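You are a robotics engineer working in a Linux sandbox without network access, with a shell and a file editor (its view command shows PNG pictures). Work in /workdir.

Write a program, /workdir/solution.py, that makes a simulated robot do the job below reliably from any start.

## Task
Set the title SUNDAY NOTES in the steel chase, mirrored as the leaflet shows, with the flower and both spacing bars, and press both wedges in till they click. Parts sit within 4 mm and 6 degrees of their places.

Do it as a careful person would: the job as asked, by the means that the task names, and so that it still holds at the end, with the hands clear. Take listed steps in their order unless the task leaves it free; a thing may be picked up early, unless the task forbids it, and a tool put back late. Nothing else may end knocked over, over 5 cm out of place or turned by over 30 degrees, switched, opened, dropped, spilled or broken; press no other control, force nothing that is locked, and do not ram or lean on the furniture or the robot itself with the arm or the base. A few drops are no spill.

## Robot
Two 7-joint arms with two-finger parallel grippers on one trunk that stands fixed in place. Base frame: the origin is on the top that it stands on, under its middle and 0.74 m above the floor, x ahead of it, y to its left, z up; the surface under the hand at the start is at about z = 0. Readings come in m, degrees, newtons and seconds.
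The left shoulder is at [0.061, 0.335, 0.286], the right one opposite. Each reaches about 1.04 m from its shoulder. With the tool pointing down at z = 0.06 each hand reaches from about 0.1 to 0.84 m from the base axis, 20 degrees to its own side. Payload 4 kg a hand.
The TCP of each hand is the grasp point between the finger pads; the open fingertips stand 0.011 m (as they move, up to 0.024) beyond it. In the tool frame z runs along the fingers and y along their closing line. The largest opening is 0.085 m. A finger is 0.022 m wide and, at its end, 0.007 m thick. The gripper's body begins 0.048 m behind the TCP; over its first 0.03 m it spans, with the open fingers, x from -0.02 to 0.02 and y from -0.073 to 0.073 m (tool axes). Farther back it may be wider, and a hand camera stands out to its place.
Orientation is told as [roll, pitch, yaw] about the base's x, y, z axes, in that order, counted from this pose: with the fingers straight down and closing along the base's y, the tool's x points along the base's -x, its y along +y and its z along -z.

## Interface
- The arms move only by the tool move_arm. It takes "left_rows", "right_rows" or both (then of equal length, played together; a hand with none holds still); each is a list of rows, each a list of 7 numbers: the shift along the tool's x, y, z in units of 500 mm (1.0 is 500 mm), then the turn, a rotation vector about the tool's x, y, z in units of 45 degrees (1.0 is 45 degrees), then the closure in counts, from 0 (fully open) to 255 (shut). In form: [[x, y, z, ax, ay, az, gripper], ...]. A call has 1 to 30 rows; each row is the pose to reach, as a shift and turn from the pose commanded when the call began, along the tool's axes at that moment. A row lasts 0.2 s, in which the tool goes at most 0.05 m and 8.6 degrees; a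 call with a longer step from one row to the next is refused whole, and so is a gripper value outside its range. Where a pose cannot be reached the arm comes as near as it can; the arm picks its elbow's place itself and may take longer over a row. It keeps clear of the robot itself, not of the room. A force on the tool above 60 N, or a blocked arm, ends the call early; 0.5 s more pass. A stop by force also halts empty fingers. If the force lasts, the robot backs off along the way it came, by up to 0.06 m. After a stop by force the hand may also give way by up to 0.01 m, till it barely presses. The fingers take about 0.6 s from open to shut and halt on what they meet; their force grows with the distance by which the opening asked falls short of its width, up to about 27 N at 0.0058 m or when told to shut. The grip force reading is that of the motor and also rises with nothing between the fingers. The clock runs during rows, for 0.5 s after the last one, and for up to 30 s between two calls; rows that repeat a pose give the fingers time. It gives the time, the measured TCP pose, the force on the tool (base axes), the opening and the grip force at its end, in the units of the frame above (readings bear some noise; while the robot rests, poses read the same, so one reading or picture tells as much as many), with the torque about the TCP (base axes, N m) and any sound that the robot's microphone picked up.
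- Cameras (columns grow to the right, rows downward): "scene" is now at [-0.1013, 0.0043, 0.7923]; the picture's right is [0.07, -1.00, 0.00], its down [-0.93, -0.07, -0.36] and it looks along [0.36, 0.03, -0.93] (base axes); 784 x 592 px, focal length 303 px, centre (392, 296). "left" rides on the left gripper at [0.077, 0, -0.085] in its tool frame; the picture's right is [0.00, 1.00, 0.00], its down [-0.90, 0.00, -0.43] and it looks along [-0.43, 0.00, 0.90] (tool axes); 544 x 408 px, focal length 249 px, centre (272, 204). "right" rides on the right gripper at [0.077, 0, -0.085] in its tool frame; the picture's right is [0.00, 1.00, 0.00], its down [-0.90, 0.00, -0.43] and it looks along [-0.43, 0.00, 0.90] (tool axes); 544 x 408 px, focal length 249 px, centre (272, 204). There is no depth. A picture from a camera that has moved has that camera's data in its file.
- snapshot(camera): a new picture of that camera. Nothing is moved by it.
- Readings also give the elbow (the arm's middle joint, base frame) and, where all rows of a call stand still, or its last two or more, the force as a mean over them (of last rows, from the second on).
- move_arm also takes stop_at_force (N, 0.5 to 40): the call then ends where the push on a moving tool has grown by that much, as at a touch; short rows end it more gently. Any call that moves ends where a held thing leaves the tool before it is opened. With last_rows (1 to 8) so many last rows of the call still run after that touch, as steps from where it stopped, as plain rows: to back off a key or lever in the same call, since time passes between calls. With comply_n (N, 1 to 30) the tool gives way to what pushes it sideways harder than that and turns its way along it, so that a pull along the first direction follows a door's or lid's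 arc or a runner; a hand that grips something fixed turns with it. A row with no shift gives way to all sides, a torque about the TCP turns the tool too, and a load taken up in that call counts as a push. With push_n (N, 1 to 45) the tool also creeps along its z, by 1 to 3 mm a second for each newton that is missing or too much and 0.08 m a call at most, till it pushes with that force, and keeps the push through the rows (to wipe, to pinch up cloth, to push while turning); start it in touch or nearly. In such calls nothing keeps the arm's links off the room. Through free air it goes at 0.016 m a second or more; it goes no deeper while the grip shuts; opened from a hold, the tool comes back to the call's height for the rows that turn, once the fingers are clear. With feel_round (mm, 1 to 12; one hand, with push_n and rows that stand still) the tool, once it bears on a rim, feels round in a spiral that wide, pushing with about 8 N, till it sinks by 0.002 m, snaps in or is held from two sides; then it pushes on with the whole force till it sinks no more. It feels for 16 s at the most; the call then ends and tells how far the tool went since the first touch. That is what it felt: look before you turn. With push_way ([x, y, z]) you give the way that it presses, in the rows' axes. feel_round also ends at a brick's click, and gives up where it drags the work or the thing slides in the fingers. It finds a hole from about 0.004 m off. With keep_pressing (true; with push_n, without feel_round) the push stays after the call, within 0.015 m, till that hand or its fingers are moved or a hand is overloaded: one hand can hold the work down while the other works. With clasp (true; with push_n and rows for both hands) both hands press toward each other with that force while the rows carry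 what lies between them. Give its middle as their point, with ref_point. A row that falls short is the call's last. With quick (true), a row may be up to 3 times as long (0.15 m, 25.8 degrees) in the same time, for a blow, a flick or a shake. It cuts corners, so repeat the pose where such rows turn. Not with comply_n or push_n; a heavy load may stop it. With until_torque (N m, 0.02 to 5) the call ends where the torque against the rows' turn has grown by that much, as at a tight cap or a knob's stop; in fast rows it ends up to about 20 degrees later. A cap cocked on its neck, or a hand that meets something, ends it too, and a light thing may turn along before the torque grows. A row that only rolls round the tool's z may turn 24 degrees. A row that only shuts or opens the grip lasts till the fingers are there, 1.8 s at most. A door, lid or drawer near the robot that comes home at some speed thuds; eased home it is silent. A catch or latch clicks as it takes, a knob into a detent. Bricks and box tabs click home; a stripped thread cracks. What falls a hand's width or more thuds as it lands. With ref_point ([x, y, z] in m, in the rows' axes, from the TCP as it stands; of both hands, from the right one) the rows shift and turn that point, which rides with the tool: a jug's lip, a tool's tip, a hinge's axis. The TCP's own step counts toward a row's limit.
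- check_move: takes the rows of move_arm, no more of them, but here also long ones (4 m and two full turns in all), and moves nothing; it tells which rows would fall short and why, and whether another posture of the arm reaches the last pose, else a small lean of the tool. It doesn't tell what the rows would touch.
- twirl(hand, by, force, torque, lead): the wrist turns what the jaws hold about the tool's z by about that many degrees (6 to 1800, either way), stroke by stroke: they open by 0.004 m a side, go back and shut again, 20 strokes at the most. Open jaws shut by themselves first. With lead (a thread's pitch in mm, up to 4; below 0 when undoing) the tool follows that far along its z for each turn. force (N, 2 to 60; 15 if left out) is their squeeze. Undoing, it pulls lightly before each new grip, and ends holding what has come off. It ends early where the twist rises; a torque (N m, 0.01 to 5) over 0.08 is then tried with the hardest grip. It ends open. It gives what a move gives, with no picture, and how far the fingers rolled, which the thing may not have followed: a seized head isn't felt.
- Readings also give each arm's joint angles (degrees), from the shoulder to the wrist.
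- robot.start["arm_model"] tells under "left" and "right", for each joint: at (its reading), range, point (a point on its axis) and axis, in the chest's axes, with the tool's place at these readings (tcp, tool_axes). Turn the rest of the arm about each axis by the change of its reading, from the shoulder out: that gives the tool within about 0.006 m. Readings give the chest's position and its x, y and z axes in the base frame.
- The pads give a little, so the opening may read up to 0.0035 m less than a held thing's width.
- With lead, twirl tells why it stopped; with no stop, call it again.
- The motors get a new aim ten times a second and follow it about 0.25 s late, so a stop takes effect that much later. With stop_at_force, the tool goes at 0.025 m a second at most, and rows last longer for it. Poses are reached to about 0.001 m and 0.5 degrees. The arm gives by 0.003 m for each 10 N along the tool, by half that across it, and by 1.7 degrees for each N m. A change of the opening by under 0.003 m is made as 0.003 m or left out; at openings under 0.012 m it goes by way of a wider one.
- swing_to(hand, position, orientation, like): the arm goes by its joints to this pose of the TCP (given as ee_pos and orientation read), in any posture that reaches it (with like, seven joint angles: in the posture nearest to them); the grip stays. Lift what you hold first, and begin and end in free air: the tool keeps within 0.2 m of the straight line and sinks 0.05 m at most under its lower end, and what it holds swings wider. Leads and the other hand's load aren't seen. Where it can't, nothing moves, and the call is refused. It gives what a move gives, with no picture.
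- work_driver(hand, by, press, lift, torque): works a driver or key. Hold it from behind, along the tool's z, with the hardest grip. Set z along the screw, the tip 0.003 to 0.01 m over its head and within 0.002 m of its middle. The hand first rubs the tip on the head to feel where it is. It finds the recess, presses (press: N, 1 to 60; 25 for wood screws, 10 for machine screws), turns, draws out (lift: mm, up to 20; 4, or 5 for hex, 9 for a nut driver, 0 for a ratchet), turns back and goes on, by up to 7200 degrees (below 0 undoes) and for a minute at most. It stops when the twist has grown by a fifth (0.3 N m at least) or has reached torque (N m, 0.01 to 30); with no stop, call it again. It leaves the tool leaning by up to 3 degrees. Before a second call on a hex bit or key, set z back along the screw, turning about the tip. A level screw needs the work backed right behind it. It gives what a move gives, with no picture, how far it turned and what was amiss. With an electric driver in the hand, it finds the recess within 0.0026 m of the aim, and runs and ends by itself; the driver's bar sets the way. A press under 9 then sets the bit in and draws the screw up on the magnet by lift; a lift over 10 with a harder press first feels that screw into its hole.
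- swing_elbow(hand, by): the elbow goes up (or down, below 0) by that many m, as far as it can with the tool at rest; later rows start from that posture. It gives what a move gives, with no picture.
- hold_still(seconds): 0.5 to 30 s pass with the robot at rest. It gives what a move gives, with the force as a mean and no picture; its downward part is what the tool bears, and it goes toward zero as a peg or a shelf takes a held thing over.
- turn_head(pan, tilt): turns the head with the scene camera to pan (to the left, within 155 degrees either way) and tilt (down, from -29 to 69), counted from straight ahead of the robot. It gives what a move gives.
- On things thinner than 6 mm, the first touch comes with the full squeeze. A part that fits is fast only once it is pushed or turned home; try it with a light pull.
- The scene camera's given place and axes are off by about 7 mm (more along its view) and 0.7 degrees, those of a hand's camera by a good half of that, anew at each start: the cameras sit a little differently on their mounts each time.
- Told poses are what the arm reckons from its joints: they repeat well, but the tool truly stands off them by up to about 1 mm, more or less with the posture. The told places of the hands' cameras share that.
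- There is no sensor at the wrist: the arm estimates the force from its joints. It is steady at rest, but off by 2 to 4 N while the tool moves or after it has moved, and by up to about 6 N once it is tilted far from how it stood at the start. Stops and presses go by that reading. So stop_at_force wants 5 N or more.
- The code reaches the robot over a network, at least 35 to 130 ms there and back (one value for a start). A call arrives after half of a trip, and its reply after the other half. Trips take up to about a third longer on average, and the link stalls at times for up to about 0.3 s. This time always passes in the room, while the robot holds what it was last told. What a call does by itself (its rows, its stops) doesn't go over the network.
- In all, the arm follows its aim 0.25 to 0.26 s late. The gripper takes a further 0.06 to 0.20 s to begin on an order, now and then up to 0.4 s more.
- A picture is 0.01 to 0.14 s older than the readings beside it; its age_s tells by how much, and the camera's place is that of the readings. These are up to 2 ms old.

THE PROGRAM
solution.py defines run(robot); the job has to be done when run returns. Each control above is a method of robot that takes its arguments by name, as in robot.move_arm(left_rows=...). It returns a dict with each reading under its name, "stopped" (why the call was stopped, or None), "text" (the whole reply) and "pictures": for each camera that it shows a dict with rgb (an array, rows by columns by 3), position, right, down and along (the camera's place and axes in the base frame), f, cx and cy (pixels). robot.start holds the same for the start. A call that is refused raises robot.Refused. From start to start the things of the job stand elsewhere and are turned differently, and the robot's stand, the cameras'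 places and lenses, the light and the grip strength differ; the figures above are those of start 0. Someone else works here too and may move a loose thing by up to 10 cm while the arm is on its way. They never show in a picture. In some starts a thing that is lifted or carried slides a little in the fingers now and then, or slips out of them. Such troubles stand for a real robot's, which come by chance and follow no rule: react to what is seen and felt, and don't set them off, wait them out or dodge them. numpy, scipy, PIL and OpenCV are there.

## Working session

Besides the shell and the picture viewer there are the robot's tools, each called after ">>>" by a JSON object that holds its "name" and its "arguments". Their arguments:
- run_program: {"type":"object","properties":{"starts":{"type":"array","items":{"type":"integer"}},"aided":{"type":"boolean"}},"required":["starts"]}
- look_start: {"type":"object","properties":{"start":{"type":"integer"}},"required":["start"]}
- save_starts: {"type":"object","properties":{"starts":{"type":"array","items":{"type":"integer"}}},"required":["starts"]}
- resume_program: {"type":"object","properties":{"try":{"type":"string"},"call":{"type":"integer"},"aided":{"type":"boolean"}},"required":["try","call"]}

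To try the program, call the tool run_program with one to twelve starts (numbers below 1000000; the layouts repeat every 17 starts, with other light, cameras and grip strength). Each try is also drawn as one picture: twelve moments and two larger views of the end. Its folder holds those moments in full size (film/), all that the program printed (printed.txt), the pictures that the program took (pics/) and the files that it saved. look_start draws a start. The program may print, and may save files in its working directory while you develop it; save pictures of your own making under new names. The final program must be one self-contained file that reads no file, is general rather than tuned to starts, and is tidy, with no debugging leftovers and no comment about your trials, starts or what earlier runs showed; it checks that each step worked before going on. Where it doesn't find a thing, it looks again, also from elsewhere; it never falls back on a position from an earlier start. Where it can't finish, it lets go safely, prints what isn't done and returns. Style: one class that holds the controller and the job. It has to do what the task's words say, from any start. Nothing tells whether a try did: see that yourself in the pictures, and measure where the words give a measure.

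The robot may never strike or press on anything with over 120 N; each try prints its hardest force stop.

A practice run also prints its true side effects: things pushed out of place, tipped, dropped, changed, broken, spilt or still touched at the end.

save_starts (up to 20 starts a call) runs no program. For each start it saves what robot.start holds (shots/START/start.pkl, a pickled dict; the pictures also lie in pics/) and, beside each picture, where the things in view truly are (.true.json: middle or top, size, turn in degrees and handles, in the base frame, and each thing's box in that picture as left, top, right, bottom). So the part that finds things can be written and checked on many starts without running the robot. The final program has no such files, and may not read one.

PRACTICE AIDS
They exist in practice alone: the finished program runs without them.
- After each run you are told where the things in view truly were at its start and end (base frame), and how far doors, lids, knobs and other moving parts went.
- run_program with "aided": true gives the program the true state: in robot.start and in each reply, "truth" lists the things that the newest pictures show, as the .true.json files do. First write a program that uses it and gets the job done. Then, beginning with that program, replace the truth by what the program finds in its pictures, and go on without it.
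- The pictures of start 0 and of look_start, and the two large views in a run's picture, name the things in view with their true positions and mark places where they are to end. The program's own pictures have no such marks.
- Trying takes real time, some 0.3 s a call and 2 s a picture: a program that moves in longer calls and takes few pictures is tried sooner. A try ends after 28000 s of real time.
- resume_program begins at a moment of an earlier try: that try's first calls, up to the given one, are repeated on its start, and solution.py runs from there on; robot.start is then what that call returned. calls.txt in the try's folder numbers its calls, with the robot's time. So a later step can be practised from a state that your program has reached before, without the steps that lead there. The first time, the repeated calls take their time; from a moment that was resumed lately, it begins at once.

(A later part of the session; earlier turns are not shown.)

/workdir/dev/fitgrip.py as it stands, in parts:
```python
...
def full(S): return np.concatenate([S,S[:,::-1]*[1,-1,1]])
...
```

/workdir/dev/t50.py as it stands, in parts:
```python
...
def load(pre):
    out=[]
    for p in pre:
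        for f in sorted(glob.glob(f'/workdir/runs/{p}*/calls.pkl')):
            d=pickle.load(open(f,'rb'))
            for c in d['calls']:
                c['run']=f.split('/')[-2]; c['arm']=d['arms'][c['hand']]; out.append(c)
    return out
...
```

```bash
cd /workdir && cat dev/glyphs.py; echo ------; cat dev/glyphs2.py; python - <<'E'
import pickle
g=pickle.load(open('/workdir/dev/glyphimg.pkl','rb'))
print(type(g), {k:getattr(v,'shape',type(v)) for k,v in g.items()})
E
```

```text
exec(open('/workdir/dev/lib.py').read())
L=[x for r in ('011_start9','011_start12','012_start11','012_start0') for x in pickle.load(open(f'runs/{r}/log.pkl','rb'))]
RES=0.0001; NX,NY=340,400
P=grid((np.arange(NY)[::-1]-NY/2+.5)*RES,(np.arange(NX)-NX/2+.5)*RES,[0])[:,[1,0,2]].reshape(NY,NX,3)
out={}; rows=[]
for k in WIDTHS:
    ims=[]
    for x in L:
        t=x['truth']
        if x['kind']!=k or t['tilt']!=0: continue
        v=make_view(x['pic']); v.pose=x['pose']
        T=shift(*t['centre'][:2],t['foot_top_z'][1])@turn('z',t['yaw'])
        d=v.pose[:3,3]-T[:3,3]; ang=np.degrees(np.arccos(d[2]/norm(d)))
        if ang>15 or norm(d)>0.125: continue
        px=project(v,mapped(T,P)).astype(np.float32)
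        im=cv2.remap(x['pic']['rgb'].astype(np.float32),px[...,0],px[...,1],cv2.INTER_CUBIC)/np.exp(x['colour']).astype(np.float32)
        if im[100:300,80:260,1].std()<0.08: continue
        ims.append(im/np.percentile(im[60:340,90:250,1],90))
    ref=ims[0]
    for it in range(3):
        al=[];Ws=[]
        mask=np.zeros((NY,NX),np.uint8); w=WIDTHS[k]*5; mask[45:355,170-w+5:170+w-5]=1
        for im in ims:
            W=np.eye(2,3,dtype=np.float32)
            try: cc,W=cv2.findTransformECC(ref[...,1].copy(),im[...,1].copy(),W,cv2.MOTION_AFFINE if it else cv2.MOTION_EUCLIDEAN,(3,60,1e-5),mask,5)
            except cv2.error: continue
            if cc>0.85: Ws.append(np.r_[W,[[0,0,1]]]); al.append(im)
        M=np.linalg.inv(np.mean(Ws,0))
        ref=np.mean([cv2.warpAffine(im,(W@M)[:2],(NX,NY),flags=cv2.INTER_LINEAR|cv2.WARP_INVERSE_MAP,borderMode=1) for im,W in zip(al,Ws)],0)
    print(k,len(ims),len(al)); out[k]=ref; rows.append(np.clip(ref[...,::-1]*170,0,255).astype(np.uint8))
pickle.dump(out,open('dev/glyphimg.pkl','wb'))
for r,k in zip(rows,WIDTHS):
    w=WIDTHS[k]*5; cv2.rectangle(r,(170-w,40),(170+w,360),(0,255,0),1)
cv2.imwrite('dev/m1.png',np.vstack([np.hstack(rows[:5]),np.hstack(rows[5:])]))
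------
import pickle, numpy as np, cv2, textwrap
G=pickle.load(open('dev/glyphimg.pkl','rb'))
from scipy.ndimage import shift as sh, maximum_filter, gaussian_filter
lines=[]; ims=[]
W={'S': 19, 'U': 23, 'N': 25, 'D': 22, 'A': 23, 'Y': 23, 'O': 23, 'T': 22, 'E': 20, '*': 26}
for k,im in G.items():
    im=gaussian_filter(im,(1,1,0))
    g=im[...,1] if k=='*' else im[...,0]
    dark=np.percentile(g[100:300,110:230],15); loc=gaussian_filter(maximum_filter(g,17),3)
    f=(g-dark)/np.maximum(loc-dark,0.25)
    def comp(f):
        m=(f<0.5).astype(np.uint8); w=W[k]*5-5; m[:,:170-w]=0; m[:,170+w:]=0; m[:55]=0; m[348:]=0
        n,l,st,_=cv2.connectedComponentsWithStats(m); i=1+st[1:,4].argmax(); return (l==i).astype(np.uint8),st[i]
    m,st=comp(f); cx,cy=st[0]+(st[2]-1)/2,st[1]+(st[3]-1)/2
    f=sh(f,(199.5-cy,169.5-cx),order=1,mode='nearest')
    if k in 'SO*': f=(f+f[::-1,::-1])/2
    if k in 'UAYTO*': f=(f+f[:,::-1])/2
    if k in 'DE': f=(f+f[::-1])/2
    m,st=comp(f)
    cs,h=cv2.findContours(cv2.resize(m,None,fx=3,fy=3,interpolation=cv2.INTER_NEAREST),cv2.RETR_CCOMP,cv2.CHAIN_APPROX_NONE)
    loops=[]; vis=np.clip(G[k][...,::-1]*0+f[...,None]*200,0,255).astype(np.uint8).copy()
    for c,hh in zip(cs,h[0]):
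        if cv2.contourArea(c)<2000: continue
        c=c[:,0].astype(float); a=cv2.approxPolyDP(c.astype(np.float32),9.0 if k in 'NAYTE' else 7.5,True)[:,0]
        idx=[int(np.argmin(np.linalg.norm(c-p,axis=1))) for p in a]; Ls=[]
        for i,j in zip(idx,idx[1:]+idx[:1]):
            seg=np.roll(c,-i,0)[:(j-i)%len(c)+1]; n=len(seg); seg=seg[n//6:n-n//6]
            v=cv2.fitLine(seg.astype(np.float32),cv2.DIST_L2,0,0.01,0.01)[:,0]; Ls.append((v[2:],v[:2]))
        pts=[]
        for (p,u),(q,v),o in zip(Ls[-1:]+Ls[:-1],Ls,a):
            A=np.array([[u[1],-u[0]],[v[1],-v[0]]]); b=np.array([A[0]@p,A[1]@q])
            pts.append(np.linalg.solve(A.T@A+0.01*np.eye(2),A.T@b+0.01*o))
        p=(np.array(pts)-1)/3; cv2.polylines(vis,[np.round(p).astype(np.int32)],True,(0,0,255))
        P=np.c_[p[:,0]-169.5,199.5-p[:,1]]
        area=0.5*np.sum(P[:,0]*np.roll(P[:,1],-1)-P[:,1]*np.roll(P[:,0],-1))
        if (area>0)!=(hh[3]<0): P=P[::-1]
        loops.append(' '.join('%d,%d'%tuple(np.round(q)) for q in P))
    print(k,st[2:4],[len(l.split()) for l in loops]); ims.append(vis)
    t=textwrap.wrap(' / '.join(loops),108)
    lines.append("    '%s': "%k+"\n         ".join("'%s%s'"%(x,' ' if i<len(t)-1 else '') for i,x in enumerate(t))+',')
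open('src/a_headglyphs.py','w').write("\n# Outlines of the raised signs as seen from above, in tenths of a millimetre; holes follow after a slash.\nOUTLINES = {\n"+'\n'.join(lines)+"\n}\n")
cv2.imwrite('dev/m1.png',np.vstack([np.hstack(ims[:5]),np.hstack(ims[5:])]))
<class 'dict'> {'S': (400, 340, 3), 'U': (400, 340, 3), 'N': (400, 340, 3), 'D': (400, 340, 3), 'A': (400, 340, 3), 'Y': (400, 340, 3), 'O': (400, 340, 3), 'T': (400, 340, 3), 'E': (400, 340, 3), '*': (400, 340, 3)}
```

```bash
cd /workdir && python - <<'E'
import pickle, numpy as np, cv2
from scipy.ndimage import shift as sh, maximum_filter, gaussian_filter
G=pickle.load(open('/workdir/dev/glyphimg.pkl','rb'))
W={'S': 19,'N':25,'O':23,'*':26}
cols=[]
for k in W:
    im=gaussian_filter(G[k],(1,1,0)); g=im[...,1] if k=='*' else im[...,0]
    dark=np.percentile(g[100:300,110:230],15); loc=gaussian_filter(maximum_filter(g,17),3)
    f=(g-dark)/np.maximum(loc-dark,0.25)
    m=(f<0.5).astype(np.uint8); w=W[k]*5-5; m[:,:170-w]=0; m[:,170+w:]=0; m[:55]=0; m[348:]=0
    n,l,st,_=cv2.connectedComponentsWithStats(m); i=1+st[1:,4].argmax(); s=st[i]
    cx,cy=s[0]+(s[2]-1)/2,s[1]+(s[3]-1)/2
    m=sh((l==i).astype(float),(199.5-cy,169.5-cx),order=1)>0.5
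    r=m[::-1,::-1]
    ov=np.full((400,340,3),255,np.uint8); ov[m&r]=90; ov[m&~r]=(0,0,255); ov[~m&r]=(255,0,0)
    print(k,'xor share',(m^r).sum()/m.sum())
    a=np.clip(G[k][...,::-1]*170,0,255).astype(np.uint8)
    cols.append(np.vstack([a,a[::-1,::-1],ov]))
cv2.imwrite('dev/m2.png',np.hstack(cols))
E
```

```text
S xor share 0.09201003224650663
N xor share 0.05988721505917238
O xor share 0.042629757785467126
* xor share 0.031853869572183946
```

View /workdir/dev/m2.png

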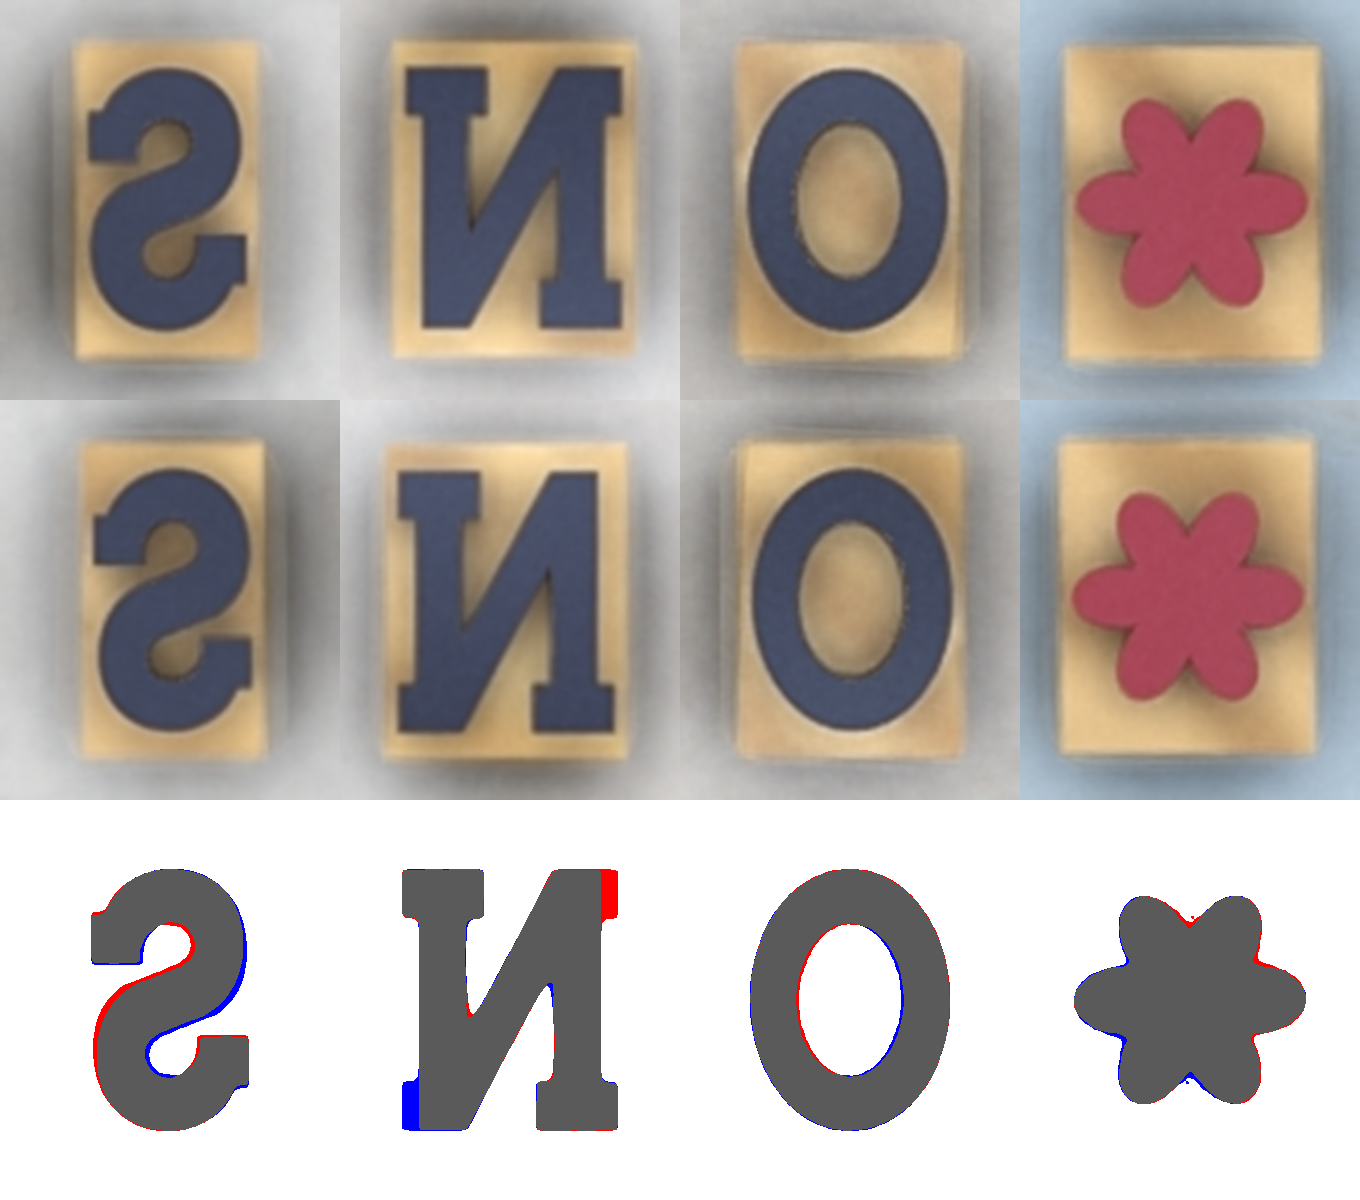

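```bash
cd /workdir && cat src/d_vparts.py
```

```text
# ---------------------------------------------------------------- finding parts

FACE = 0.001 * grid(np.arange(-6, 7, 2), np.arange(-10, 11, 2), [10.7])


def colour_of(kind):
    return {'bar': 'blue', 'wedge': 'red'}.get(kind, 'wood')


@cache
def body(kind):
    """Corners of a part; those of a block without its raised sign."""
    half = HALF_SIZES[kind]
    top, bottom = (rectangle(-half, half, side * half[2]) for side in (1, -1))
    if kind == 'wedge':
        return np.concatenate([top, bottom + (0, 0, CHAMFER[2]), bottom - np.sign(bottom) * (*CHAMFER[:2], 0)])
    return np.concatenate([top - (0, 0, RELIEF * (kind != 'bar')), bottom])


@cache
def sign_of(kind):
    """A block's sign: points and directions along its outline, and the block's face at 10 and 1 pixels a millimetre."""
    loops = [np.array([point.split(',') for point in loop.split()], int) for loop in OUTLINES[kind].split('/')]
    face = np.full((10 * WIDTHS[kind], 320), 255, np.uint8)
    cv2.fillPoly(face, [loop[:, ::-1] + (160, 5 * WIDTHS[kind]) for loop in loops], 0)
    small = cv2.resize(np.float32(face), None, fx=0.1, fy=0.1, interpolation=cv2.INTER_AREA)
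    corners = [np.c_[1e-4 * loop, np.full(len(loop), HALF_SIZES[kind][2])] for loop in loops]
    sides = [side for loop in corners for side in zip(loop, np.roll(loop, -1, 0)) if norm(side[1] - side[0]) > 0.0012]
    points, ways = along(sides, 0.0015)
    return Record(points=points, ways=ways, face=face, small=cv2.GaussianBlur(small, (3, 3), 0))


def part_edges(kind):
    """A part as a model for fit_edges: its outline, and its sign if that faces the camera."""
    def model(view, pose):
        points, ways = around(silhouette(view, pose, body(kind)), 0.004 if kind == 'bar' else 0.002)
        ends = (kind == 'bar') & (np.abs(ways[:, 0]) < 0.5)
        edges = [(colour_of(kind), points[~ends], ways[~ends]), ('navy', points[ends], ways[ends])]
        eye = (inv(pose) @ view.pose)[:3, 3]
        if kind in OUTLINES and unit(eye)[2] > 0.4:
            points, ways = sign_of(kind).points, sign_of(kind).ways
            facing = (np.cross(ways, (0, 0, 1)) * (eye - points)).sum(1) > 0
            edges.append(('red' if kind == '*' else 'dark', points - np.outer(facing, (0, 0, RELIEF)), ways))
        return edges
    return model


def looseness(pose, rise, tilt):
    """How far a resting part may stray along and about its own axes."""
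    upright = np.abs(pose[2, :3]) > 0.7
    return np.concatenate([np.where(upright, rise, 0.006), np.where(upright, 0.3, tilt)])


def fit_part(views, kind, pose, sigma, boxes=(), starts=((0, 0, 0),), pivot=np.eye(4)):
    """A part's pose from its edges and the share of them that fit, the best of some shifted first guesses."""
    reach = max(3, round(0.003 * views[0].f / norm(views[0].pose[:3, 3] - pose[:3, 3])))
    fits = [fit_edges(views, part_edges(kind), shift(*start) @ pose, sigma, (reach, 3, 2, 2), boxes, pose, pivot)
            for start in starts]
    return max(fits, key=lambda fit: round(fit[1], 1))


def levelled(kind, pose):
    """The pose without tilts that are too small to tell."""
    least = {'bar': 0.003, 'wedge': 0.002 if abs(pose[2, 2]) < 0.96 else 0.01}.get(kind, 0.0013)
    up = np.where(np.abs(pose[2, :3]) * HALF_SIZES[kind] < least, 0, pose[2, :3])
    return pose @ frame(Rotation.align_vectors([pose[2, :3]], [up])[0].as_matrix())


def settled(views, kind, pose, boxes):
    """A resting part's pose from several views, and the share of its edges that fit."""
    pose = fit_part(views, kind, pose, looseness(pose, 0.004, 0.15), boxes)[0]
    return fit_part(views, kind, levelled(kind, pose), looseness(pose, 0.004, 1e-4), boxes)


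def resting(kind, rot, place):
    """The pose of a part that lies on the table or on a board, turned as given."""
    return frame(rot[..., :3, :3], (place[0], place[1], BOARD / 2 + np.abs(rot[2, :3]) @ HALF_SIZES[kind]))


def read_sign(view, place, top=0.024):
    """The likeliest kinds and poses of a block that stands upright near a place."""
    patch = 0.001 * grid(np.arange(-32, 33), np.arange(-35, 36), [0])
    poses = shift(place[0], place[1], top) @ turn('z', np.arange(0, 360, 10))
    images = np.float32(sample(tone(view, 'light'), project(view, mapped(poses, patch)))).reshape(-1, 65, 71)
    guesses = []
    for kind in OUTLINES:
        face = sign_of(kind).small
        scores = np.array([cv2.matchTemplate(image, face, cv2.TM_CCOEFF_NORMED) for image in images])
        scores = scores[:18] if kind in REVERSIBLE else scores
        for _ in range(3):
            yaw, *corner = np.unravel_index(scores.argmax(), scores.shape)
            middle = 0.001 * (corner + (np.array(face.shape) - (65, 71)) / 2)
            guesses.append((scores.max(), kind, poses[yaw] @ shift(*middle, -0.0105)))
            scores[np.arange(yaw - 3, yaw + 4) % len(scores)] = 0
    guesses.sort(key=lambda guess: -guess[0])
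    return [(kind, pose) for score, kind, pose in guesses[:5] if score > max(0.4, guesses[0][0] - 0.12)]


def sign_match(view, kind, pose):
    """The correlation between a picture and the look of a block's face."""
    half = HALF_SIZES[kind]
    points = grid(*[np.arange(0.0004 - size, size - 0.0003, 0.0004) for size in half[:2]], [half[2] - RELIEF])
    points = points[visible(view, mapped(pose, points))]
    if len(points) < 1000:
        return 0.0
    rays = (inv(pose) @ view.pose)[:3, 3] - points
    places = points + half + np.multiply.outer(np.linspace(0, RELIEF, 4), rays / np.maximum(rays[:, 2:], 1e-3))
    expected = sample(sign_of(kind).face, 1e4 * places[..., 1::-1]).min(0)
    return np.nan_to_num(np.corrcoef(expected, sample(tone(view, 'light'), project(view, mapped(pose, points))))[0, 1])


def upside_down(view, kind, pose, boxes):
    """Whether a block's sign fits a picture better with a half turn; an N differs by one serif only."""
    fits = [fit_part([view], kind, guess, looseness(guess, 0.002, 0.03), boxes) for guess in pose @ turn('z', [0, 180])]
    merit, rival = (sign_match(view, kind, fit) + share / 4 for fit, share in fits)
    return rival > merit + 0.008


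def in_sight(view, kind, pose, boxes=()):
    """The share of a part that a view would show, and none if it looks at it too flatly."""
    points = mapped(pose, grid(np.linspace(-1, 1, 5), (-1, 0, 1), (-1, 1)) * HALF_SIZES[kind])
    return visible(view, points, boxes).mean() * (unit(view.pose[:3, 3] - pose[:3, 3])[2] > 0.55)


def shadow(chart, kind, pose):
    """The polygon that a part covers on a chart, in its cells."""
    places = ground(chart.view, project(chart.view, mapped(pose, body(kind))), CHART_HEIGHT)
    return cv2.convexHull(np.float32(mapped(inv(chart.pose), places)[:, 1::-1] / CHART_CELL))[:, 0]


def slid(chart, kind, poses):
    """Slides a part from each of some poses to where it covers most votes nearby: their sums, and the new poses."""
    reach = 65 if kind == 'bar' else 26
    middle = shadow(chart, kind, poses[0]).mean(0)
    window = cv2.getRectSubPix(chart.votes[kind], (2 * reach + 1, 2 * reach + 1), middle.tolist())
    scores, slides = [], []
    for pose in poses:
        corners = shadow(chart, kind, pose)
        low = np.floor(corners.min(0))
        stamp = np.zeros(np.minimum(corners.max(0) - low + 2, 2 * reach).astype(int)[::-1], np.float32)
        cv2.fillConvexPoly(stamp, np.int32(np.round(16 * (corners - low))), 1, shift=4)
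        _, score, _, corner = cv2.minMaxLoc(cv2.matchTemplate(window, stamp, cv2.TM_CCORR))
        scores.append(score)
        slides.append(chart.pose[:3, :2] @ (corner + middle - reach - low)[::-1] * CHART_CELL)
    return np.array(scores), frame(at=np.array(slides)) @ poses


def resting_poses(kind, place):
    """The ways in which a part may lie on the table at a place."""
    yaws = turn('z', np.arange(0, 180, 4 if kind == 'bar' else 10))
    return np.array([resting(kind, yaw @ turn(*side), place) for side in RESTING_SIDES[kind] for yaw in yaws])


def match_outline(chart, kind, place):
    """The likeliest resting poses of a part whose colour shows near a place."""
    scores, poses = slid(chart, kind, resting_poses(kind, place))
    chosen = []
    for index in np.argsort(-scores):
        known = any(near(pose, twin, np.inf, 45) for pose in chosen for twin in turn('z', [0, 180]) @ poses[index])
        if scores.max() - scores[index] <= 0.4 * abs(scores.max()) and not known:
            chosen.append(poses[index])
    return chosen


def inkiness(view, pose, points, boxes=()):
    """How much some points of a block look like its sign rather than like wood or the table."""
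    points = mapped(pose, points)
    pixels = project(view, points[visible(view, points, boxes)])
    dark, wood, red = (sample(tone(view, name), pixels) for name in ('dark', 'wood', 'red'))
    return np.mean(((dark > 0.3) & (wood < 0.1)) | (red > 0.6)) if len(pixels) > 10 else 0.15


def face_ink(view, pose):
    """How much the side of a block that is taken for its face looks like it."""
    return inkiness(view, pose, FACE, [(pose @ shift(z=-0.002), HALF_SIZES['block'] - (0, 0, 0.002), 0)])


def overlap(view, kind, pose, boxes, alike):
    """How well a part's outline and the patch of its colour cover each other, from 0 to 1.

    Signs count for neither, nor does what boxes hide of the part, nor the colour of things alike around it.
    """
    corners = project(view, mapped(pose, silhouette(view, pose, body(kind))))
    scale = view.f / norm(view.pose[:3, 3] - pose[:3, 3])
    pixels = corners.mean(0) + scale * grid(*[np.linspace(-1, 1, 70)] * 2) * (HALF_SIZES[kind].max() + 0.019)
    outward = unit(np.roll(corners, -1, 0) - corners)[:, ::-1] * (-1, 1)
    beyond = ((pixels[:, None] - corners) * outward).sum(-1).max(1) / scale
    eye, floor = view.pose[:3, 3], ground(view, pixels, BOARD)
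    surface = eye + (floor - eye) * crossing(view, floor, (pose, HALF_SIZES[kind], 0))[0][:, None]
    counted = np.where(beyond < 0, visible(view, surface, boxes), (beyond < 0.009) & visible(view, floor, alike))
    colour, dark, red = (sample(tone(view, name), pixels) for name in (colour_of(kind), 'dark', 'red'))
    counted &= (red < 0.55) | (kind == 'wedge')
    coloured = counted & (colour > (0.35 if kind == 'block' else 0.55) * np.percentile(colour[beyond < 0], 80))
    inside = counted & (beyond < 0) & (coloured | (dark < 0.3) | (kind != 'block'))
    return (inside & coloured).sum() / max(1, (inside | coloured).sum())


def judged(view, kind, pose, boxes):
    """A guess at a part, fitted to a view: its pose, whether it fits and is sure, and how good the view was."""
    pose, share = fit_part([view], kind, pose, looseness(pose, 0.002, 0.02 if kind == 'wedge' else 0.1), boxes)
    match = sign_match(view, kind, pose) if kind in OUTLINES else share
    sight = view.pose[:3, 3] - pose[:3, 3]
    part = Record(kind=kind, pose=levelled(kind, pose), fits=share > 0.55 and match > 0.7, merit=match + share / 4,
                  quality=view.f / norm(sight) * unit(sight)[2] ** 2)
    part.merit += 0.15 * (kind == 'bar' and face_up(part))
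    part.merit -= (kind == 'wedge') * (0.15 * (pose[2, 2] < -0.7) + 0.08 * (abs(pose[2, 1]) > 0.7))
    if kind == 'block':
        ink, cover = face_ink(view, pose), overlap(view, kind, pose, boxes, boxes)
        part.merit += ink - 8 * max(0, 0.88 - cover) - 3 * np.sort(np.abs(pose[2, :3]))[1]
        part.quality *= 0.8 + ink
        part.fits = share > 0.5 and cover > 0.85 and part.quality > CLOSE_LOOK \
            and inkiness(view, frame(at=pose[:3, 3]), FACE * (1, 0.6, 1)) < 0.2
    part.sure = part.fits and in_sight(view, kind, pose, boxes) > 0.85
    return part


def identify(chart, kind, place, boxes):
    """The part that rests near a place."""
    view = chart.view
    if view.f / norm(view.pose[:3, 3] - place) < LEAST_SCALE:
        return Record(kind=kind, pose=match_outline(chart, kind, place)[0], sure=False, quality=0)
    if kind == 'block':
        fits = [fit for fit in (judged(view, *guess, boxes) for guess in read_sign(view, place)) if fit.fits]
        if fits:
            return max(fits, key=lambda fit: fit.merit)
    poses = match_outline(chart, kind, place)
    if kind != 'bar':
        poses += [pose @ turn('x', 180) for pose in poses if abs(pose[2, 2]) < 0.5]
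    return max((judged(view, kind, pose, boxes) for pose in poses), key=lambda fit: fit.merit)


def leaning_poses(kind, place):
    """The ways in which a part may lean on something at a place."""
    if kind == 'bar':
        yaw, pitch, roll = grid(np.arange(0, 180, 4), np.arange(-15, 16, 7.5), np.arange(0, 180, 30)).T
        return shift(*place) @ turn('z', yaw) @ turn('y', pitch) @ turn('x', roll)
    yaw, roll = grid(np.arange(0, 180, 10), np.arange(0, 180, 15)).T
    return np.concatenate([shift(*place) @ turn('z', yaw) @ turn('x', roll) @ turn(axis, 90) for axis in 'xyz'])


def match_leaning(charts, kind, place):
    """The likeliest leaning poses of a part near a place, each set where the views' rays to it meet."""
    scores, poses = map(np.array, zip(*(slid(chart, kind, leaning_poses(kind, place)) for chart in charts)))
    scores, eyes, chosen = scores.sum(0), np.array([chart.view.pose[:3, 3] for chart in charts]), []
    for _ in range(6):
        best = poses[:, scores.argmax()]
        rays = unit(best[:, :3, 3] - eyes)
        across = np.eye(3) - rays[:, :, None] * rays[:, None]
        chosen.append(frame(best[0, :3, :3], np.linalg.solve(across.sum(0), np.einsum('vij,vj', across, eyes))))
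        scores[np.abs((poses[0, :, :3, :3] * best[0, :3, :3]).sum(1)).min(1) > 0.92] = -np.inf
    return chosen


def tumbled(charts, kind, place, boxes):
    """The kind and pose of a part near a place from several views, however it lies; the pose is None if none fits."""
    views, sigma = [chart.view for chart in charts], np.array([0.005] * 3 + [0.2] * 3)

    def beside(pose):
        return max(0, gap(np.array([(*place[:2], pose[2, 3])]), 0.002, [(pose, HALF_SIZES[kind], 0)]))

    def rated(guess):
        pose, share = fit_part(views, kind, guess, sigma, boxes)
        cover = np.mean([overlap(view, kind, pose, boxes, charts[0].alike[kind]) for view in views])
        sunk = max(0, -0.003 - corners_of(kind, pose)[:, 2].min())
        return (share + 2 * cover) / 3 - 20 * (sunk + beside(pose)) + 0.03 * (np.abs(pose[2, :3]).max() > 0.98), pose

    def read(letter, guess):
        pose, share = fit_part(views, letter, guess, sigma, boxes)
        matches = [sign_match(view, letter, pose) for view in views]
        return (share > 0.55 and min(matches) > 0.7 and not beside(pose)) * (np.mean(matches) + share / 4), letter, pose

    guesses = [*match_outline(charts[0], kind, place), *match_leaning(charts, kind, place)]
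    flips = turn('x', [0, 180] if kind == 'wedge' else [0])
    merit, pose = max((rated(guess @ flip) for guess in guesses for flip in flips), key=lambda fit: fit[0])
    if kind == 'block':
        signs = [read(*guess) for guess in read_sign(views[0], pose[:3, 3], max(0.024, pose[2, 3] + 0.0105))]
        match, letter, upright = max(signs, key=lambda sign: sign[0], default=(0, None, None))
        if match:
            return letter, levelled(letter, upright)
        pose = max((rated(guess)[1] for guess in pose @ turn('y', [0, 90, 180, 270])),
                   key=lambda pose: max(face_ink(view, pose) for view in views) + pose[2, 2] / 50)
    if kind == 'bar' and pose[2, 2] < 0:
        pose = pose @ turn('x', 180)
    return kind, levelled(kind, pose) if merit > 0.7 else None


def blobs(mask):
    """The connected pieces of a mask, largest first, each as the indices of its cells."""
    _, labels, stats, _ = cv2.connectedComponentsWithStats(mask)
    cells = np.argwhere(labels)
    order = 1 + np.argsort(-stats[1:, cv2.CC_STAT_AREA])
    return [cells[labels[tuple(cells.T)] == label] for label in order[:40]]


def colour_masks(chart, seen):
    """Which cells of a chart show a block, a wedge or a bar."""
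    pixels = np.float32(project(chart.view, chart.places))
    wood, red, blue, dark = (cv2.remap(tone(chart.view, name), pixels, None, cv2.INTER_LINEAR)
                             for name in ('wood', 'red', 'blue', 'dark'))
    tinted, reddish = seen & (red < 0.55) & (wood > 1.4 * red), np.uint8(seen & (red > 0.55))
    plain = tinted & (wood > np.maximum(0.22, 0.25 * dark))
    near_wood = cv2.dilate(np.uint8(plain & (chart.votes['block'] > 0)), np.ones((15, 15)))
    wooden = near_wood * (tinted & (wood > 0.12)) | plain
    for cells in blobs(reddish):
        if len(cells) * CHART_CELL ** 2 < FLOWER_AREA:
            wooden[tuple(cells.T)], reddish[tuple(cells.T)] = 1, 0
    wooden = cv2.morphologyEx(wooden, cv2.MORPH_CLOSE, cv2.getStructuringElement(cv2.MORPH_ELLIPSE, (9, 9)))
    wooden = cv2.morphologyEx(wooden, cv2.MORPH_OPEN, np.ones((5, 5)))
    for cells in blobs(wooden):
        if cells.min() < 10 or (wooden.shape - cells).min() < 10:
            wooden[tuple(cells.T)] = 0
    return {'wedge': reddish, 'block': wooden, 'bar': np.uint8(seen & (blue > 0.65))}


def make_chart(view, chase, boxes, known):
    """A view laid out on the table. For each kind of part, a cell votes 1 if it has its colour, else -1.

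    Cells do not vote if they are hidden, or show a known thing that may look alike.
    """
    pose = chase @ shift(*TABLE[0], CHART_HEIGHT)
    axes = [np.arange(0, high - low, CHART_CELL) for low, high in zip(*TABLE)]
    places = mapped(pose, grid(*axes, [0])).reshape(len(axes[0]), -1, 3)
    marks = [(chase @ shift(*np.mean(mark, 0), RIM), (*np.ptp(mark, axis=0) / 2, 0), 0.003) for mark in RED_MARKS]
    coarse = places[1::3, 1::3]
    seen = visible(view, coarse, boxes) & (unit(view.pose[:3, 3] - coarse)[..., 2] > 0.4)
    seen, unmarked = (cv2.erode(cv2.resize(np.uint8(mask), places.shape[1::-1], interpolation=cv2.INTER_NEAREST), None)
                      for mask in (seen, seen & visible(view, coarse, marks)))
    votes = {'wedge': np.float32(unmarked), 'block': np.float32(unmarked), 'bar': np.float32(seen)}
    chart = Record(view=view, pose=pose, places=places, votes=votes, alike={'wedge': marks, 'block': [], 'bar': []})
    for part in known:
        kinds = {'*': ['block', 'wedge'], 'wedge': ['block', 'wedge'], 'bar': ['bar']}.get(part.kind, ['block'])
        strike(chart, part, kinds, 0)
        for kind in kinds:
            chart.alike[kind] += boxes_of([part])
    for kind, mask in colour_masks(chart, seen > 0).items():
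        votes[kind] *= 2.0 * mask - 1
    return chart


def strike(chart, part, kinds, vote):
    """Sets the votes of the cells that a part covers."""
    corners = np.int32(np.round(shadow(chart, part.kind, part.pose)))
    for kind in kinds:
        cv2.fillConvexPoly(chart.votes[kind], corners, vote)
        cv2.polylines(chart.votes[kind], [corners], True, vote, 3)


def find_parts(view, chase, boxes, known=()):
    """All parts that show on the table, except in or behind some boxes; known parts are left out too."""
    chart, parts = make_chart(view, chase, boxes, known), []
    for kind, votes in chart.votes.items():
        for _ in range(20):
            cells = next(iter(blobs(np.uint8(votes > 0))), [])
            if len(cells) * CHART_CELL ** 2 < LEAST_AREA[kind]:
                break
            cell = cells[norm(cells - cells.mean(0), axis=1).argmin()]
            parts.append(identify(chart, kind, chart.places[tuple(cell)], [*boxes, *boxes_of(known)]))
            strike(chart, parts[-1], chart.votes, -1)
            cv2.circle(votes, cell[::-1].tolist(), 4, -1, -1)
    return parts
```

```bash
cd /workdir && grep -n "REVERSIBLE\|upside_down\|read_sign\|sign_match" src/*.py; python - <<'E'
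import json,glob
f=sorted(glob.glob('/workdir/shots/200/pics/*scene*.true.json'))[0]
d=json.load(open(f))
for t in (d if isinstance(d,list) else d.get('things',d)):
    print(json.dumps(t)[:420])
E
```

```text
src/a_head.py:48:REVERSIBLE = ('S', 'O', '*', 'bar', 'wedge', 'block')
src/c_plan.py:50:    return [pose, pose @ turn('z', 180)] if kind in REVERSIBLE else [pose]
src/d_vparts.py:82:def read_sign(view, place, top=0.024):
src/d_vparts.py:91:        scores = scores[:18] if kind in REVERSIBLE else scores
src/d_vparts.py:101:def sign_match(view, kind, pose):
src/d_vparts.py:114:def upside_down(view, kind, pose, boxes):
src/d_vparts.py:117:    merit, rival = (sign_match(view, kind, fit) + share / 4 for fit, share in fits)
src/d_vparts.py:203:    match = sign_match(view, kind, pose) if kind in OUTLINES else share
src/d_vparts.py:225:        fits = [fit for fit in (judged(view, *guess, boxes) for guess in read_sign(view, place)) if fit.fits]
src/d_vparts.py:271:        matches = [sign_match(view, letter, pose) for view in views]
src/d_vparts.py:278:        signs = [read(*guess) for guess in read_sign(views[0], pose[:3, 3], max(0.024, pose[2, 3] + 0.0105))]
src/h_job.py:123:        return share > 0.45 and near(seat @ shift(y=out), pose, 0.0035, 5) and sign_match(view, kind, pose) > 0.5 \
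src/h_job.py:124:            and not (kind == 'N' and upside_down(view, kind, pose, boxes))
{"name": "letter s block", "centre": [0.497, 0.116, 0.012], "size": [0.019, 0.032, 0.023], "yaw": 99.0, "tilt": 0, "foot_top_z": [0.0, 0.023], "box": [385, 182, 392, 196]}
{"name": "letter u block", "centre": [0.136, 0.181, 0.012], "size": [0.023, 0.032, 0.023], "yaw": 37.0, "tilt": 0, "foot_top_z": [0.0, 0.023], "box": [329, 300, 346, 316]}
{"name": "letter n block", "centre": [0.198, 0.179, 0.012], "size": [0.025, 0.032, 0.023], "yaw": 81.0, "tilt": 0, "foot_top_z": [0.0, 0.023], "box": [337, 276, 351, 293]}
{"name": "letter d block", "centre": [0.454, 0.279, 0.012], "size": [0.022, 0.032, 0.023], "yaw": -62.0, "tilt": 0, "foot_top_z": [0.0, 0.023], "box": [322, 187, 334, 202]}
{"name": "letter a block", "centre": [0.408, 0.21, 0.012], "size": [0.023, 0.032, 0.023], "yaw": 75.0, "tilt": 0, "foot_top_z": [0.0, 0.023], "box": [342, 203, 356, 220]}
{"name": "letter y block", "centre": [0.11, 0.041, 0.012], "size": [0.023, 0.032, 0.023], "yaw": -57.0, "tilt": 0, "foot_top_z": [0.0, 0.023], "box": [386, 318, 401, 336]}
{"name": "spacing bar", "centre": [0.433, 0.414, 0.007], "size": [0.153, 0.018, 0.014], "yaw": -95.0, "tilt": 0, "foot_top_z": [0.0, 0.014], "box": [251, 186, 307, 205]}
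{"name": "letter n block", "centre": [0.226, 0.52, 0.017], "size": [0.025, 0.032, 0.023], "yaw": -110.0, "tilt": 0, "foot_top_z": [0.005, 0.028], "box": [207, 246, 224, 254]}
{"name": "letter o block", "centre": [0.166, 0.098, 0.012], "size": [0.023, 0.032, 0.023], "yaw": 46.0, "tilt": 0, "foot_top_z": [0.0, 0.023], "box": [366, 293, 382, 310]}
{"name": "letter t block", "centre": [0.527, -0.125, 0.012], "size": [0.022, 0.032, 0.023], "yaw": -139.0, "tilt": 0, "foot_top_z": [0.0, 0.023], "box": [469, 184, 484, 199]}
{"name": "letter s block", "centre": [0.512, 0.416, 0.012], "size": [0.019, 0.032, 0.023], "yaw": 120.0, "tilt": 0, "foot_top_z": [0.0, 0.023], "box": [280, 164, 291, 179]}
{"name": "flower block", "centre": [0.4, -0.296, 0.012], "size": [0.026, 0.032, 0.023], "yaw": -107.0, "tilt": 0, "foot_top_z": [0.0, 0.023], "box": [531, 232, 547, 249]}
{"name": "spacing bar", "centre": [0.437, -0.115, 0.007], "size": [0.153, 0.018, 0.014], "yaw": -90.0, "tilt": 0, "foot_top_z": [0.0, 0.014], "box": [441, 212, 500, 227]}
{"name": "locking wedge", "centre": [0.485, 0.193, 0.009], "size": [0.018, 0.03, 0.034], "yaw": -62.0, "tilt": 90, "foot_top_z": [0.0, 0.018], "box": [353, 183, 368, 198]}
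{"name": "locking wedge", "centre": [0.481, 0.0, 0.009], "size": [0.018, 0.03, 0.034], "yaw": -84.0, "tilt": 90, "foot_top_z": [0.0, 0.018], "box": [423, 193, 436, 207]}
{"name": "leaflet", "centre": [0.637, 0.133, 0.133], "size": [0.42, 0.193, 0.265], "yaw": -92.0, "tilt": 0, "foot_top_z": [0.0, 0.265], "box": [310, 39, 487, 190]}
```

```bash
cd /workdir && cat src/h_job.py
```

```text
    # ------------------------------------------------------------ setting

    def seated_parts(self):
        return [Record(kind=kind, pose=self.chase @ slot) for kind, slot in SLOTS[:self.seated]]

    def measure_load(self, hand, view):
        """Finds how the part lies in the fingers now."""
        load = self.load[hand]
        pose, grip = view.tool @ load.pose, shift(*(inv(load.pose) @ shift(z=0.018))[:3, 3])
        if load.kind == 'bar':
            sigma, starts = np.array([0.0005, 0.0007, 0.0003, 0.005, 0.02, 0.005]), [(0, 0, 0)]
            view = Record(**{**vars(view), 'cover': gripper_boxes(view.tool, load.width + 0.012)})
        else:
            sigma = np.array([0.003, 0.0007, 0.001, 0.01, 0.1, 0.01])
            starts = grid((0, -0.003, 0.003), [0], (0, -0.004)) @ pose[:3, :3].T
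        pose, share = fit_part([view], load.kind, pose, sigma, (), starts, grip)
        if share < 0.45:
            raise RuntimeError(f'the {load.kind} has shifted in the hand')
        load.pose = inv(view.tool) @ pose

    def guide(self, hand, poses, slack=0.003):
        """Moves the load gently through some poses; it may meet something only that near to one of them."""
        for tool in poses @ inv(self.load[hand].pose):
            stopped = self.move(hand, [tool], step=0.003, stop_at_force=15)
            self.check_grip(hand)
            if stopped and apart(tool, self.tool(hand))[0] > slack:
                raise RuntimeError(stopped)

    def feel(self, hand, seat, goal):
        """Moves the load towards a pose in a slot's frame till it meets something, and returns its pose there."""
        load = self.load[hand]
        stopped = self.move(hand, [seat @ goal @ inv(load.pose)], step=0.001, stop_at_force=8)
        pose = inv(seat) @ self.tool(hand) @ load.pose
        self.check_grip(hand)
        if not (stopped or apart(pose, goal)[0] > 0.0015) or apart(pose, goal)[0] > 0.008:
            raise RuntimeError(f'the {load.kind} does not touch where it should')
        return pose

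    def lay_bar(self, hand, seat):
        """Lines a bar up against the letters, lowers its free end, feels for the rim with it and lowers the other."""
        self.guide(hand, seat @ np.array([slanted(-4, -8, 26, 26), slanted(-4, -8, 16, 16), slanted(-4, -2, 16, 16)]))
        touch = self.feel(hand, seat, slanted(-4, 3.5, 16, 16) @ turn('z', 0.5))
        if touch[2, 3] > 0.018:
            raise RuntimeError('the bar rests on something')
        seat = seat @ shift(y=touch[1, 3] - 0.0006) @ turn('z', yaw_of(touch))
        self.guide(hand, seat @ np.array([slanted(-4, 0, 16, 16), slanted(-4, 0, 16, 0), slanted(-2, 0, 15, 0)]))
        touch = self.feel(hand, seat, slanted(6, 0, 15, 0))
        self.guide(hand, seat @ shift(x=touch[0, 3] - 0.0005) @ way_in('bar')[-1:])

    def set_part(self, hand):
        """Carries the load into the next slot, and checks that it sits there."""
        kind, slot = SLOTS[self.seated]
        load, way = self.load[hand], way_in(kind)
        tools = self.chase @ slot @ way @ inv(load.pose)
        if not self.travel(hand, tools[0], tools[-1:]):
            raise RuntimeError(f'no way to the slot of the {kind}')
        self.check_grip(hand)
        view = self.view(hand)
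        self.measure_load(hand, view)
        self.chase = self.fit_chase(view, self.chases[hand], 0.0002, [(view.tool @ load.pose, HALF_SIZES[kind], 0.001)])
        seat = self.chase @ slot
        if kind == 'bar':
            self.lay_bar(hand, seat)
        else:
            self.guide(hand, seat @ way[1:], 0.009 if kind == 'wedge' else 0.003)
        part = self.let_go(hand, 0.005)
        if kind == 'wedge':
            return self.drive_in(hand, part)
        self.move(hand, [shift(z=0.025) @ self.aim[hand]])
        if not self.sits(self.view(hand), self.seated):
            raise RuntimeError(f'the {kind} does not sit in its place')
        return self.count_in(part)

    def drive_in(self, hand, wedge):
        """Presses the wedge that stands in the next slot, harder each time, till it has clicked.

        The fingers stand upright if the arm can reach like that, since an edge of theirs tends to tip the wedge.
        """
        top = self.chase @ SLOTS[self.seated][1] @ shift(z=HALF_SIZES['wedge'][2])
        heading = turn('z', yaw_of(self.aim[hand] @ FINGERS_DOWN))
        tool = frame(at=top[:3, 3]) @ heading @ FINGERS_DOWN @ shift(z=-tip_reach(0.012))
        self.sweep_to(hand, shift(z=0.015) @ tool, [shift(z=-0.005) @ tool])
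        for force in (20, 28, 36):
            self.press(hand, top, force)
            if self.clicked:
                self.move(hand, [shift(z=0.025) @ self.aim[hand]])
                return self.count_in(wedge)
        raise RuntimeError('the wedge does not click')

    def count_in(self, part):
        """Notes that a part sits in the next slot. The work is to be inspected before and after each bar."""
        self.forget(part)
        self.in_doubt |= any(kind == 'bar' for kind, _ in SLOTS[self.seated:self.seated + 2])
        self.seated, self.detours, self.clicked = self.seated + 1, 0, False

    def press(self, hand, spot, force, way=(0, 0, 0)):
        """Presses down on a spot with the lowest edge of the shut fingers, along a way if given, and lifts them."""
        rot = self.aim[hand][:3, :3]
        tool = frame(rot, spot[:3, 3]) @ shift(0.009 * np.clip(rot[2, 0] / 0.08, -1, 1), 0, -tip_reach(0.012))
        self.go(hand, [shift(z=0.015) @ tool])
        self.set_opening(hand, 0)
        self.move(hand, [shift(z=-0.002) @ tool], step=0.002, stop_at_force=8)
        start, end = self.aim[hand], shift(*way) @ self.aim[hand]
        poses = [*[start] * 3, *between(start, end, 3 + int(norm(way) / 0.005))]
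        self.call('move_arm', **self.rows(hand, poses), push_n=force, push_way=(-rot[2]).tolist())
        self.call('move_arm', **self.rows(hand, between(start, shift(z=0.035) @ start, 7)))
        self.aim[hand] = self.tool(hand)

    def sits(self, view, index):
        """Whether a view shows a part in its slot. A block may stand a little out of its row: the bar lines it up."""
        kind, seat = SLOTS[index][0], self.chase @ SLOTS[index][1]
        others = [part for place, part in enumerate(self.seated_parts()) if place != index]
        boxes = [*boxes_of(others), *self.rim_boxes()]
        if kind not in OUTLINES:
            inset = HALF_SIZES[kind] - (0.003, 0.003, 0)
            top = mapped(seat, inset * grid(*[np.linspace(-1, 1, 20)] * 2, [1]))
            coloured = sample(tone(view, colour_of(kind)), project(view, top[visible(view, top, boxes)])) > 0.5
            return coloured.sum() > 0.9 * len(coloured)
        starts = grid((0, -0.0025), (0, -0.004), [0]) @ seat[:3, :3].T
        pose, share = fit_part([view], kind, seat, looseness(seat, 0.002, 0.03), boxes, starts)
        out = np.clip(offset(seat, pose)[1], -0.0025, 0)
        return share > 0.45 and near(seat @ shift(y=out), pose, 0.0035, 5) and sign_match(view, kind, pose) > 0.5 \
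            and not (kind == 'N' and upside_down(view, kind, pose, boxes))

    def inspect(self):
        """Looks over the chase. While no wedge is in, setting begins anew at a part that is not in its place."""
        self.in_doubt, self.astray = False, [index for index in range(self.seated) if SLOTS[index][0] != 'wedge']
        for distances in ((0.18, 0.22), (0.15,), (0.25,)):
            view = self.astray and self.look_at('bar', self.chase @ shift(z=RIM), distances, list(self.chases))
            if view:
                self.chase = self.fit_chase(view, self.chase, 0.002)
                self.astray = [index for index in self.astray if not self.sits(view, index)]
                for kind, slot in SLOTS[self.seated:self.seated + 1]:
                    if kind == 'wedge' and self.sits(view, self.seated):
                        self.parts.append(Record(**{**vars(loose(kind, self.chase @ slot)), 'sure': True}))
        first = next((index for index in self.astray if self.redone.count(index) < 2), None)
        if first is not None and SLOTS[self.seated - 1][0] != 'wedge':
            self.parts += [loose(part.kind, part.pose) for part in reversed(self.seated_parts()[first:])]
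            self.seated, self.astray, self.redone = first, [], [*self.redone, first]

    # ------------------------------------------------------------ the job

    def choose(self, kind):
        """A loose part of a kind, or a block that lies so that its sign does not show."""
        for _ in chain([None], self.searches()):
            while True:
                sure = [part for part in self.parts if part.sure and part.kind == kind]
                vague = [part for part in self.parts if not part.sure and part.looks < 3
                         and colour_of(part.kind) == colour_of(kind)]
                sure.sort(key=lambda part: (part.fails, not face_up(part), apart(self.chase, part.pose)[0]))
                if sure and not (sure[0].fails and vague):
                    return sure[0]
                if not vague:
                    break
                here = next((self.aim[hand] for hand in self.busy), self.chase)
                self.examine(min(vague, key=lambda part: (part.looks, part.kind != kind, apart(here, part.pose)[0])))
            for part in self.parts:
                if part.sure and part.kind == 'block' and kind in OUTLINES:
                    return part
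        self.mishaps += MOST_MISHAPS // 2
        raise RuntimeError(f'the {kind} is nowhere to be seen')

    def searches(self):
        """Ever wider searches for parts, one look at a time."""
        yield self.survey()
        yield from self.comb()

    def options(self, part, due):
        """Lists of holds for a part, the best first, each with whether the part is to stay low on its way.

        A part that is due is set, and one that is not face up is rolled; else it goes to a handier spot first.
        """
        verdicts = {}

        def handy(pose):
            key = tuple(np.round(pose[:3], 3).ravel() + 0.0)
            if key not in verdicts:
                verdicts[key] = self.handy(part, pose)
            return verdicts[key]

        def onward():
            if face_up(part):
                return self.setting_holds(part, part.pose) if due else []
            return self.turning_holds(part, part.pose, handy)

        yield onward(), True
        if self.detours < 2 or not due:
            yield self.shifting_holds(part, part.pose, False, handy), True
        yield onward(), False
        yield self.shifting_holds(part, part.pose, False, handy), False
        if not face_up(part):
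            yield self.turning_holds(part, part.pose), False
        yield self.shifting_holds(part, part.pose, False), False
        if part.fails < 6:
            yield self.dragging_holds(part), False

    def advance(self):
        """Does the next thing that has to be done: clears the chase, or brings the next part nearer to its slot."""
        kind, slot = SLOTS[self.seated]
        strays = [part for part in self.parts if self.in_the_way(part) and (part.sure or part.looks < 3)]
        if self.in_doubt and not strays:
            return self.inspect()
        part = min(strays, key=lambda stray: (stray.fails, stray.kind == kind)) if strays else self.choose(kind)
        if not part.sure or (self.suspect(part) and part.looks < 2):
            return self.examine(part)
        placed = part.kind == kind and any(near(self.chase @ slot, twin, 0.003, 4) for twin in twins(kind, part.pose))
        if placed and kind != 'wedge':
            return self.count_in(part)
        for holds, low in self.options(part, part.kind == kind and len(strays) < 2):
            hold = self.approach(part, holds, low)
            if hold:
                break
        else:
            vars(part).update(vars(loose(part.kind, part.pose)), fails=part.fails + 1)
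            self.failed.clear()
            raise RuntimeError(f'no hand can take the {part.kind}')
        if placed and hold.purpose == 'set':
            return self.drive_in(hold.hand, part)
        if hold.purpose == 'drag':
            return self.drag(part, hold)
        if not self.take(part, hold):
            return None
        if hold.purpose == 'set':
            return self.set_part(hold.hand)
        if hold.purpose == 'tip':
            return self.tip_over(hold.hand, part.pose @ hold.grasp.tipped)
        self.detours += not strays and hold.purpose == 'move'
        self.in_doubt |= bool(strays and self.seated)
        return self.put_aside(hold.hand, hold.rest, hold.spots)

    def recover(self):
        """After a mishap: gets the hand clear and empty, and notes where a lost part may lie."""
        for hand in self.busy:
            load = self.load[hand]
            self.in_doubt |= bool(norm((self.aim[hand] - self.chase)[:2, 3]) < 0.15)
            if load and not self.holding(hand):
                pose = resting(load.kind, np.eye(4), (self.aim[hand] @ load.pose)[:3, 3])
                self.parts.append(loose(load.kind, pose))
                self.load[hand] = None
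                self.set_opening(hand, max(load.width, self.state[hand + '_grip_width']) + 0.008)
            self.move(hand, [raised(self.aim[hand], self.shape(hand))], step=0.015)
            if self.load[hand]:
                self.put_aside(hand, upright_frames(self.aim[hand] @ load.pose)[0])

    def get_bearings(self):
        """Finds the chase and the leaflet, calibrates the cameras and looks over the table."""
        pictures = self.robot.start['pictures']
        if not self.scan(pictures['scene']):
            pictures = dict.fromkeys(HANDS)
            for hand in HANDS:
                self.move(hand, [shift(-0.05, 0, 0.15) @ self.aim[hand]], stop_at_force=15)
                self.resting[hand] = self.joints(hand)
            if not self.scan():
                raise RuntimeError('the chase is nowhere to be seen')
        for hand in HANDS:
            self.view(hand, pictures[hand])
        for hand in HANDS:
            self.park(hand)
        self.scan()
        hands = sorted(HANDS, key=lambda hand: -self.toil(hand, self.chase @ shift(z=0.1) @ FINGERS_DOWN))
        views = [view for view in map(self.sight_chase, hands) if view]
        if not views:
            raise RuntimeError('neither hand finds the chase')
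        correction = self.chase @ inv(self.scene_chase)
        self.leaflet, self.overview.pose = correction @ self.leaflet, correction @ self.overview.pose
        for view in (self.overview, *views):
            self.notice(view)

    def attempt(self, step, *arguments):
        """Runs a step and tells if it went well."""
        try:
            step(*arguments)
            return True
        except (RuntimeError, ValueError, IndexError, cv2.error, self.robot.Refused) as trouble:
            print('Trouble:', trouble)
            self.mishaps += 1
            return False

    def wind_up(self, hand):
        """Leaves an arm empty and clear of the work."""
        if self.load[hand]:
            self.move(hand, [shift(z=-self.aim[hand][2, 3]) @ self.aim[hand]], step=0.005, stop_at_force=8)
            self.let_go(hand, 0.016)
        if self.chase is not None and not self.attempt(self.park, hand):
            self.move(hand, [raised(self.aim[hand], self.shape(hand), 0.12)], stop_at_force=15)

    def work(self):
        """Does the job, parks both arms and prints what has come of it."""
        if self.attempt(self.get_bearings):
            for _ in range(MOST_STEPS):
                if self.seated < len(SLOTS) and self.mishaps < MOST_MISHAPS and not self.attempt(self.advance):
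                    while not self.attempt(self.recover) and self.mishaps < MOST_MISHAPS:
                        continue
            if not any(self.load.values()):
                self.attempt(self.inspect)
        for hand in sorted(HANDS, key=lambda hand: not self.load[hand]):
            self.attempt(self.wind_up, hand)
        undone = [NAMES.get(kind, kind) for index, (kind, _) in enumerate(SLOTS)
                  if index >= self.seated or index in self.astray]
        print('Not set: ' + ', '.join(undone) if undone else 'The title is set, and both wedges have clicked.')
```

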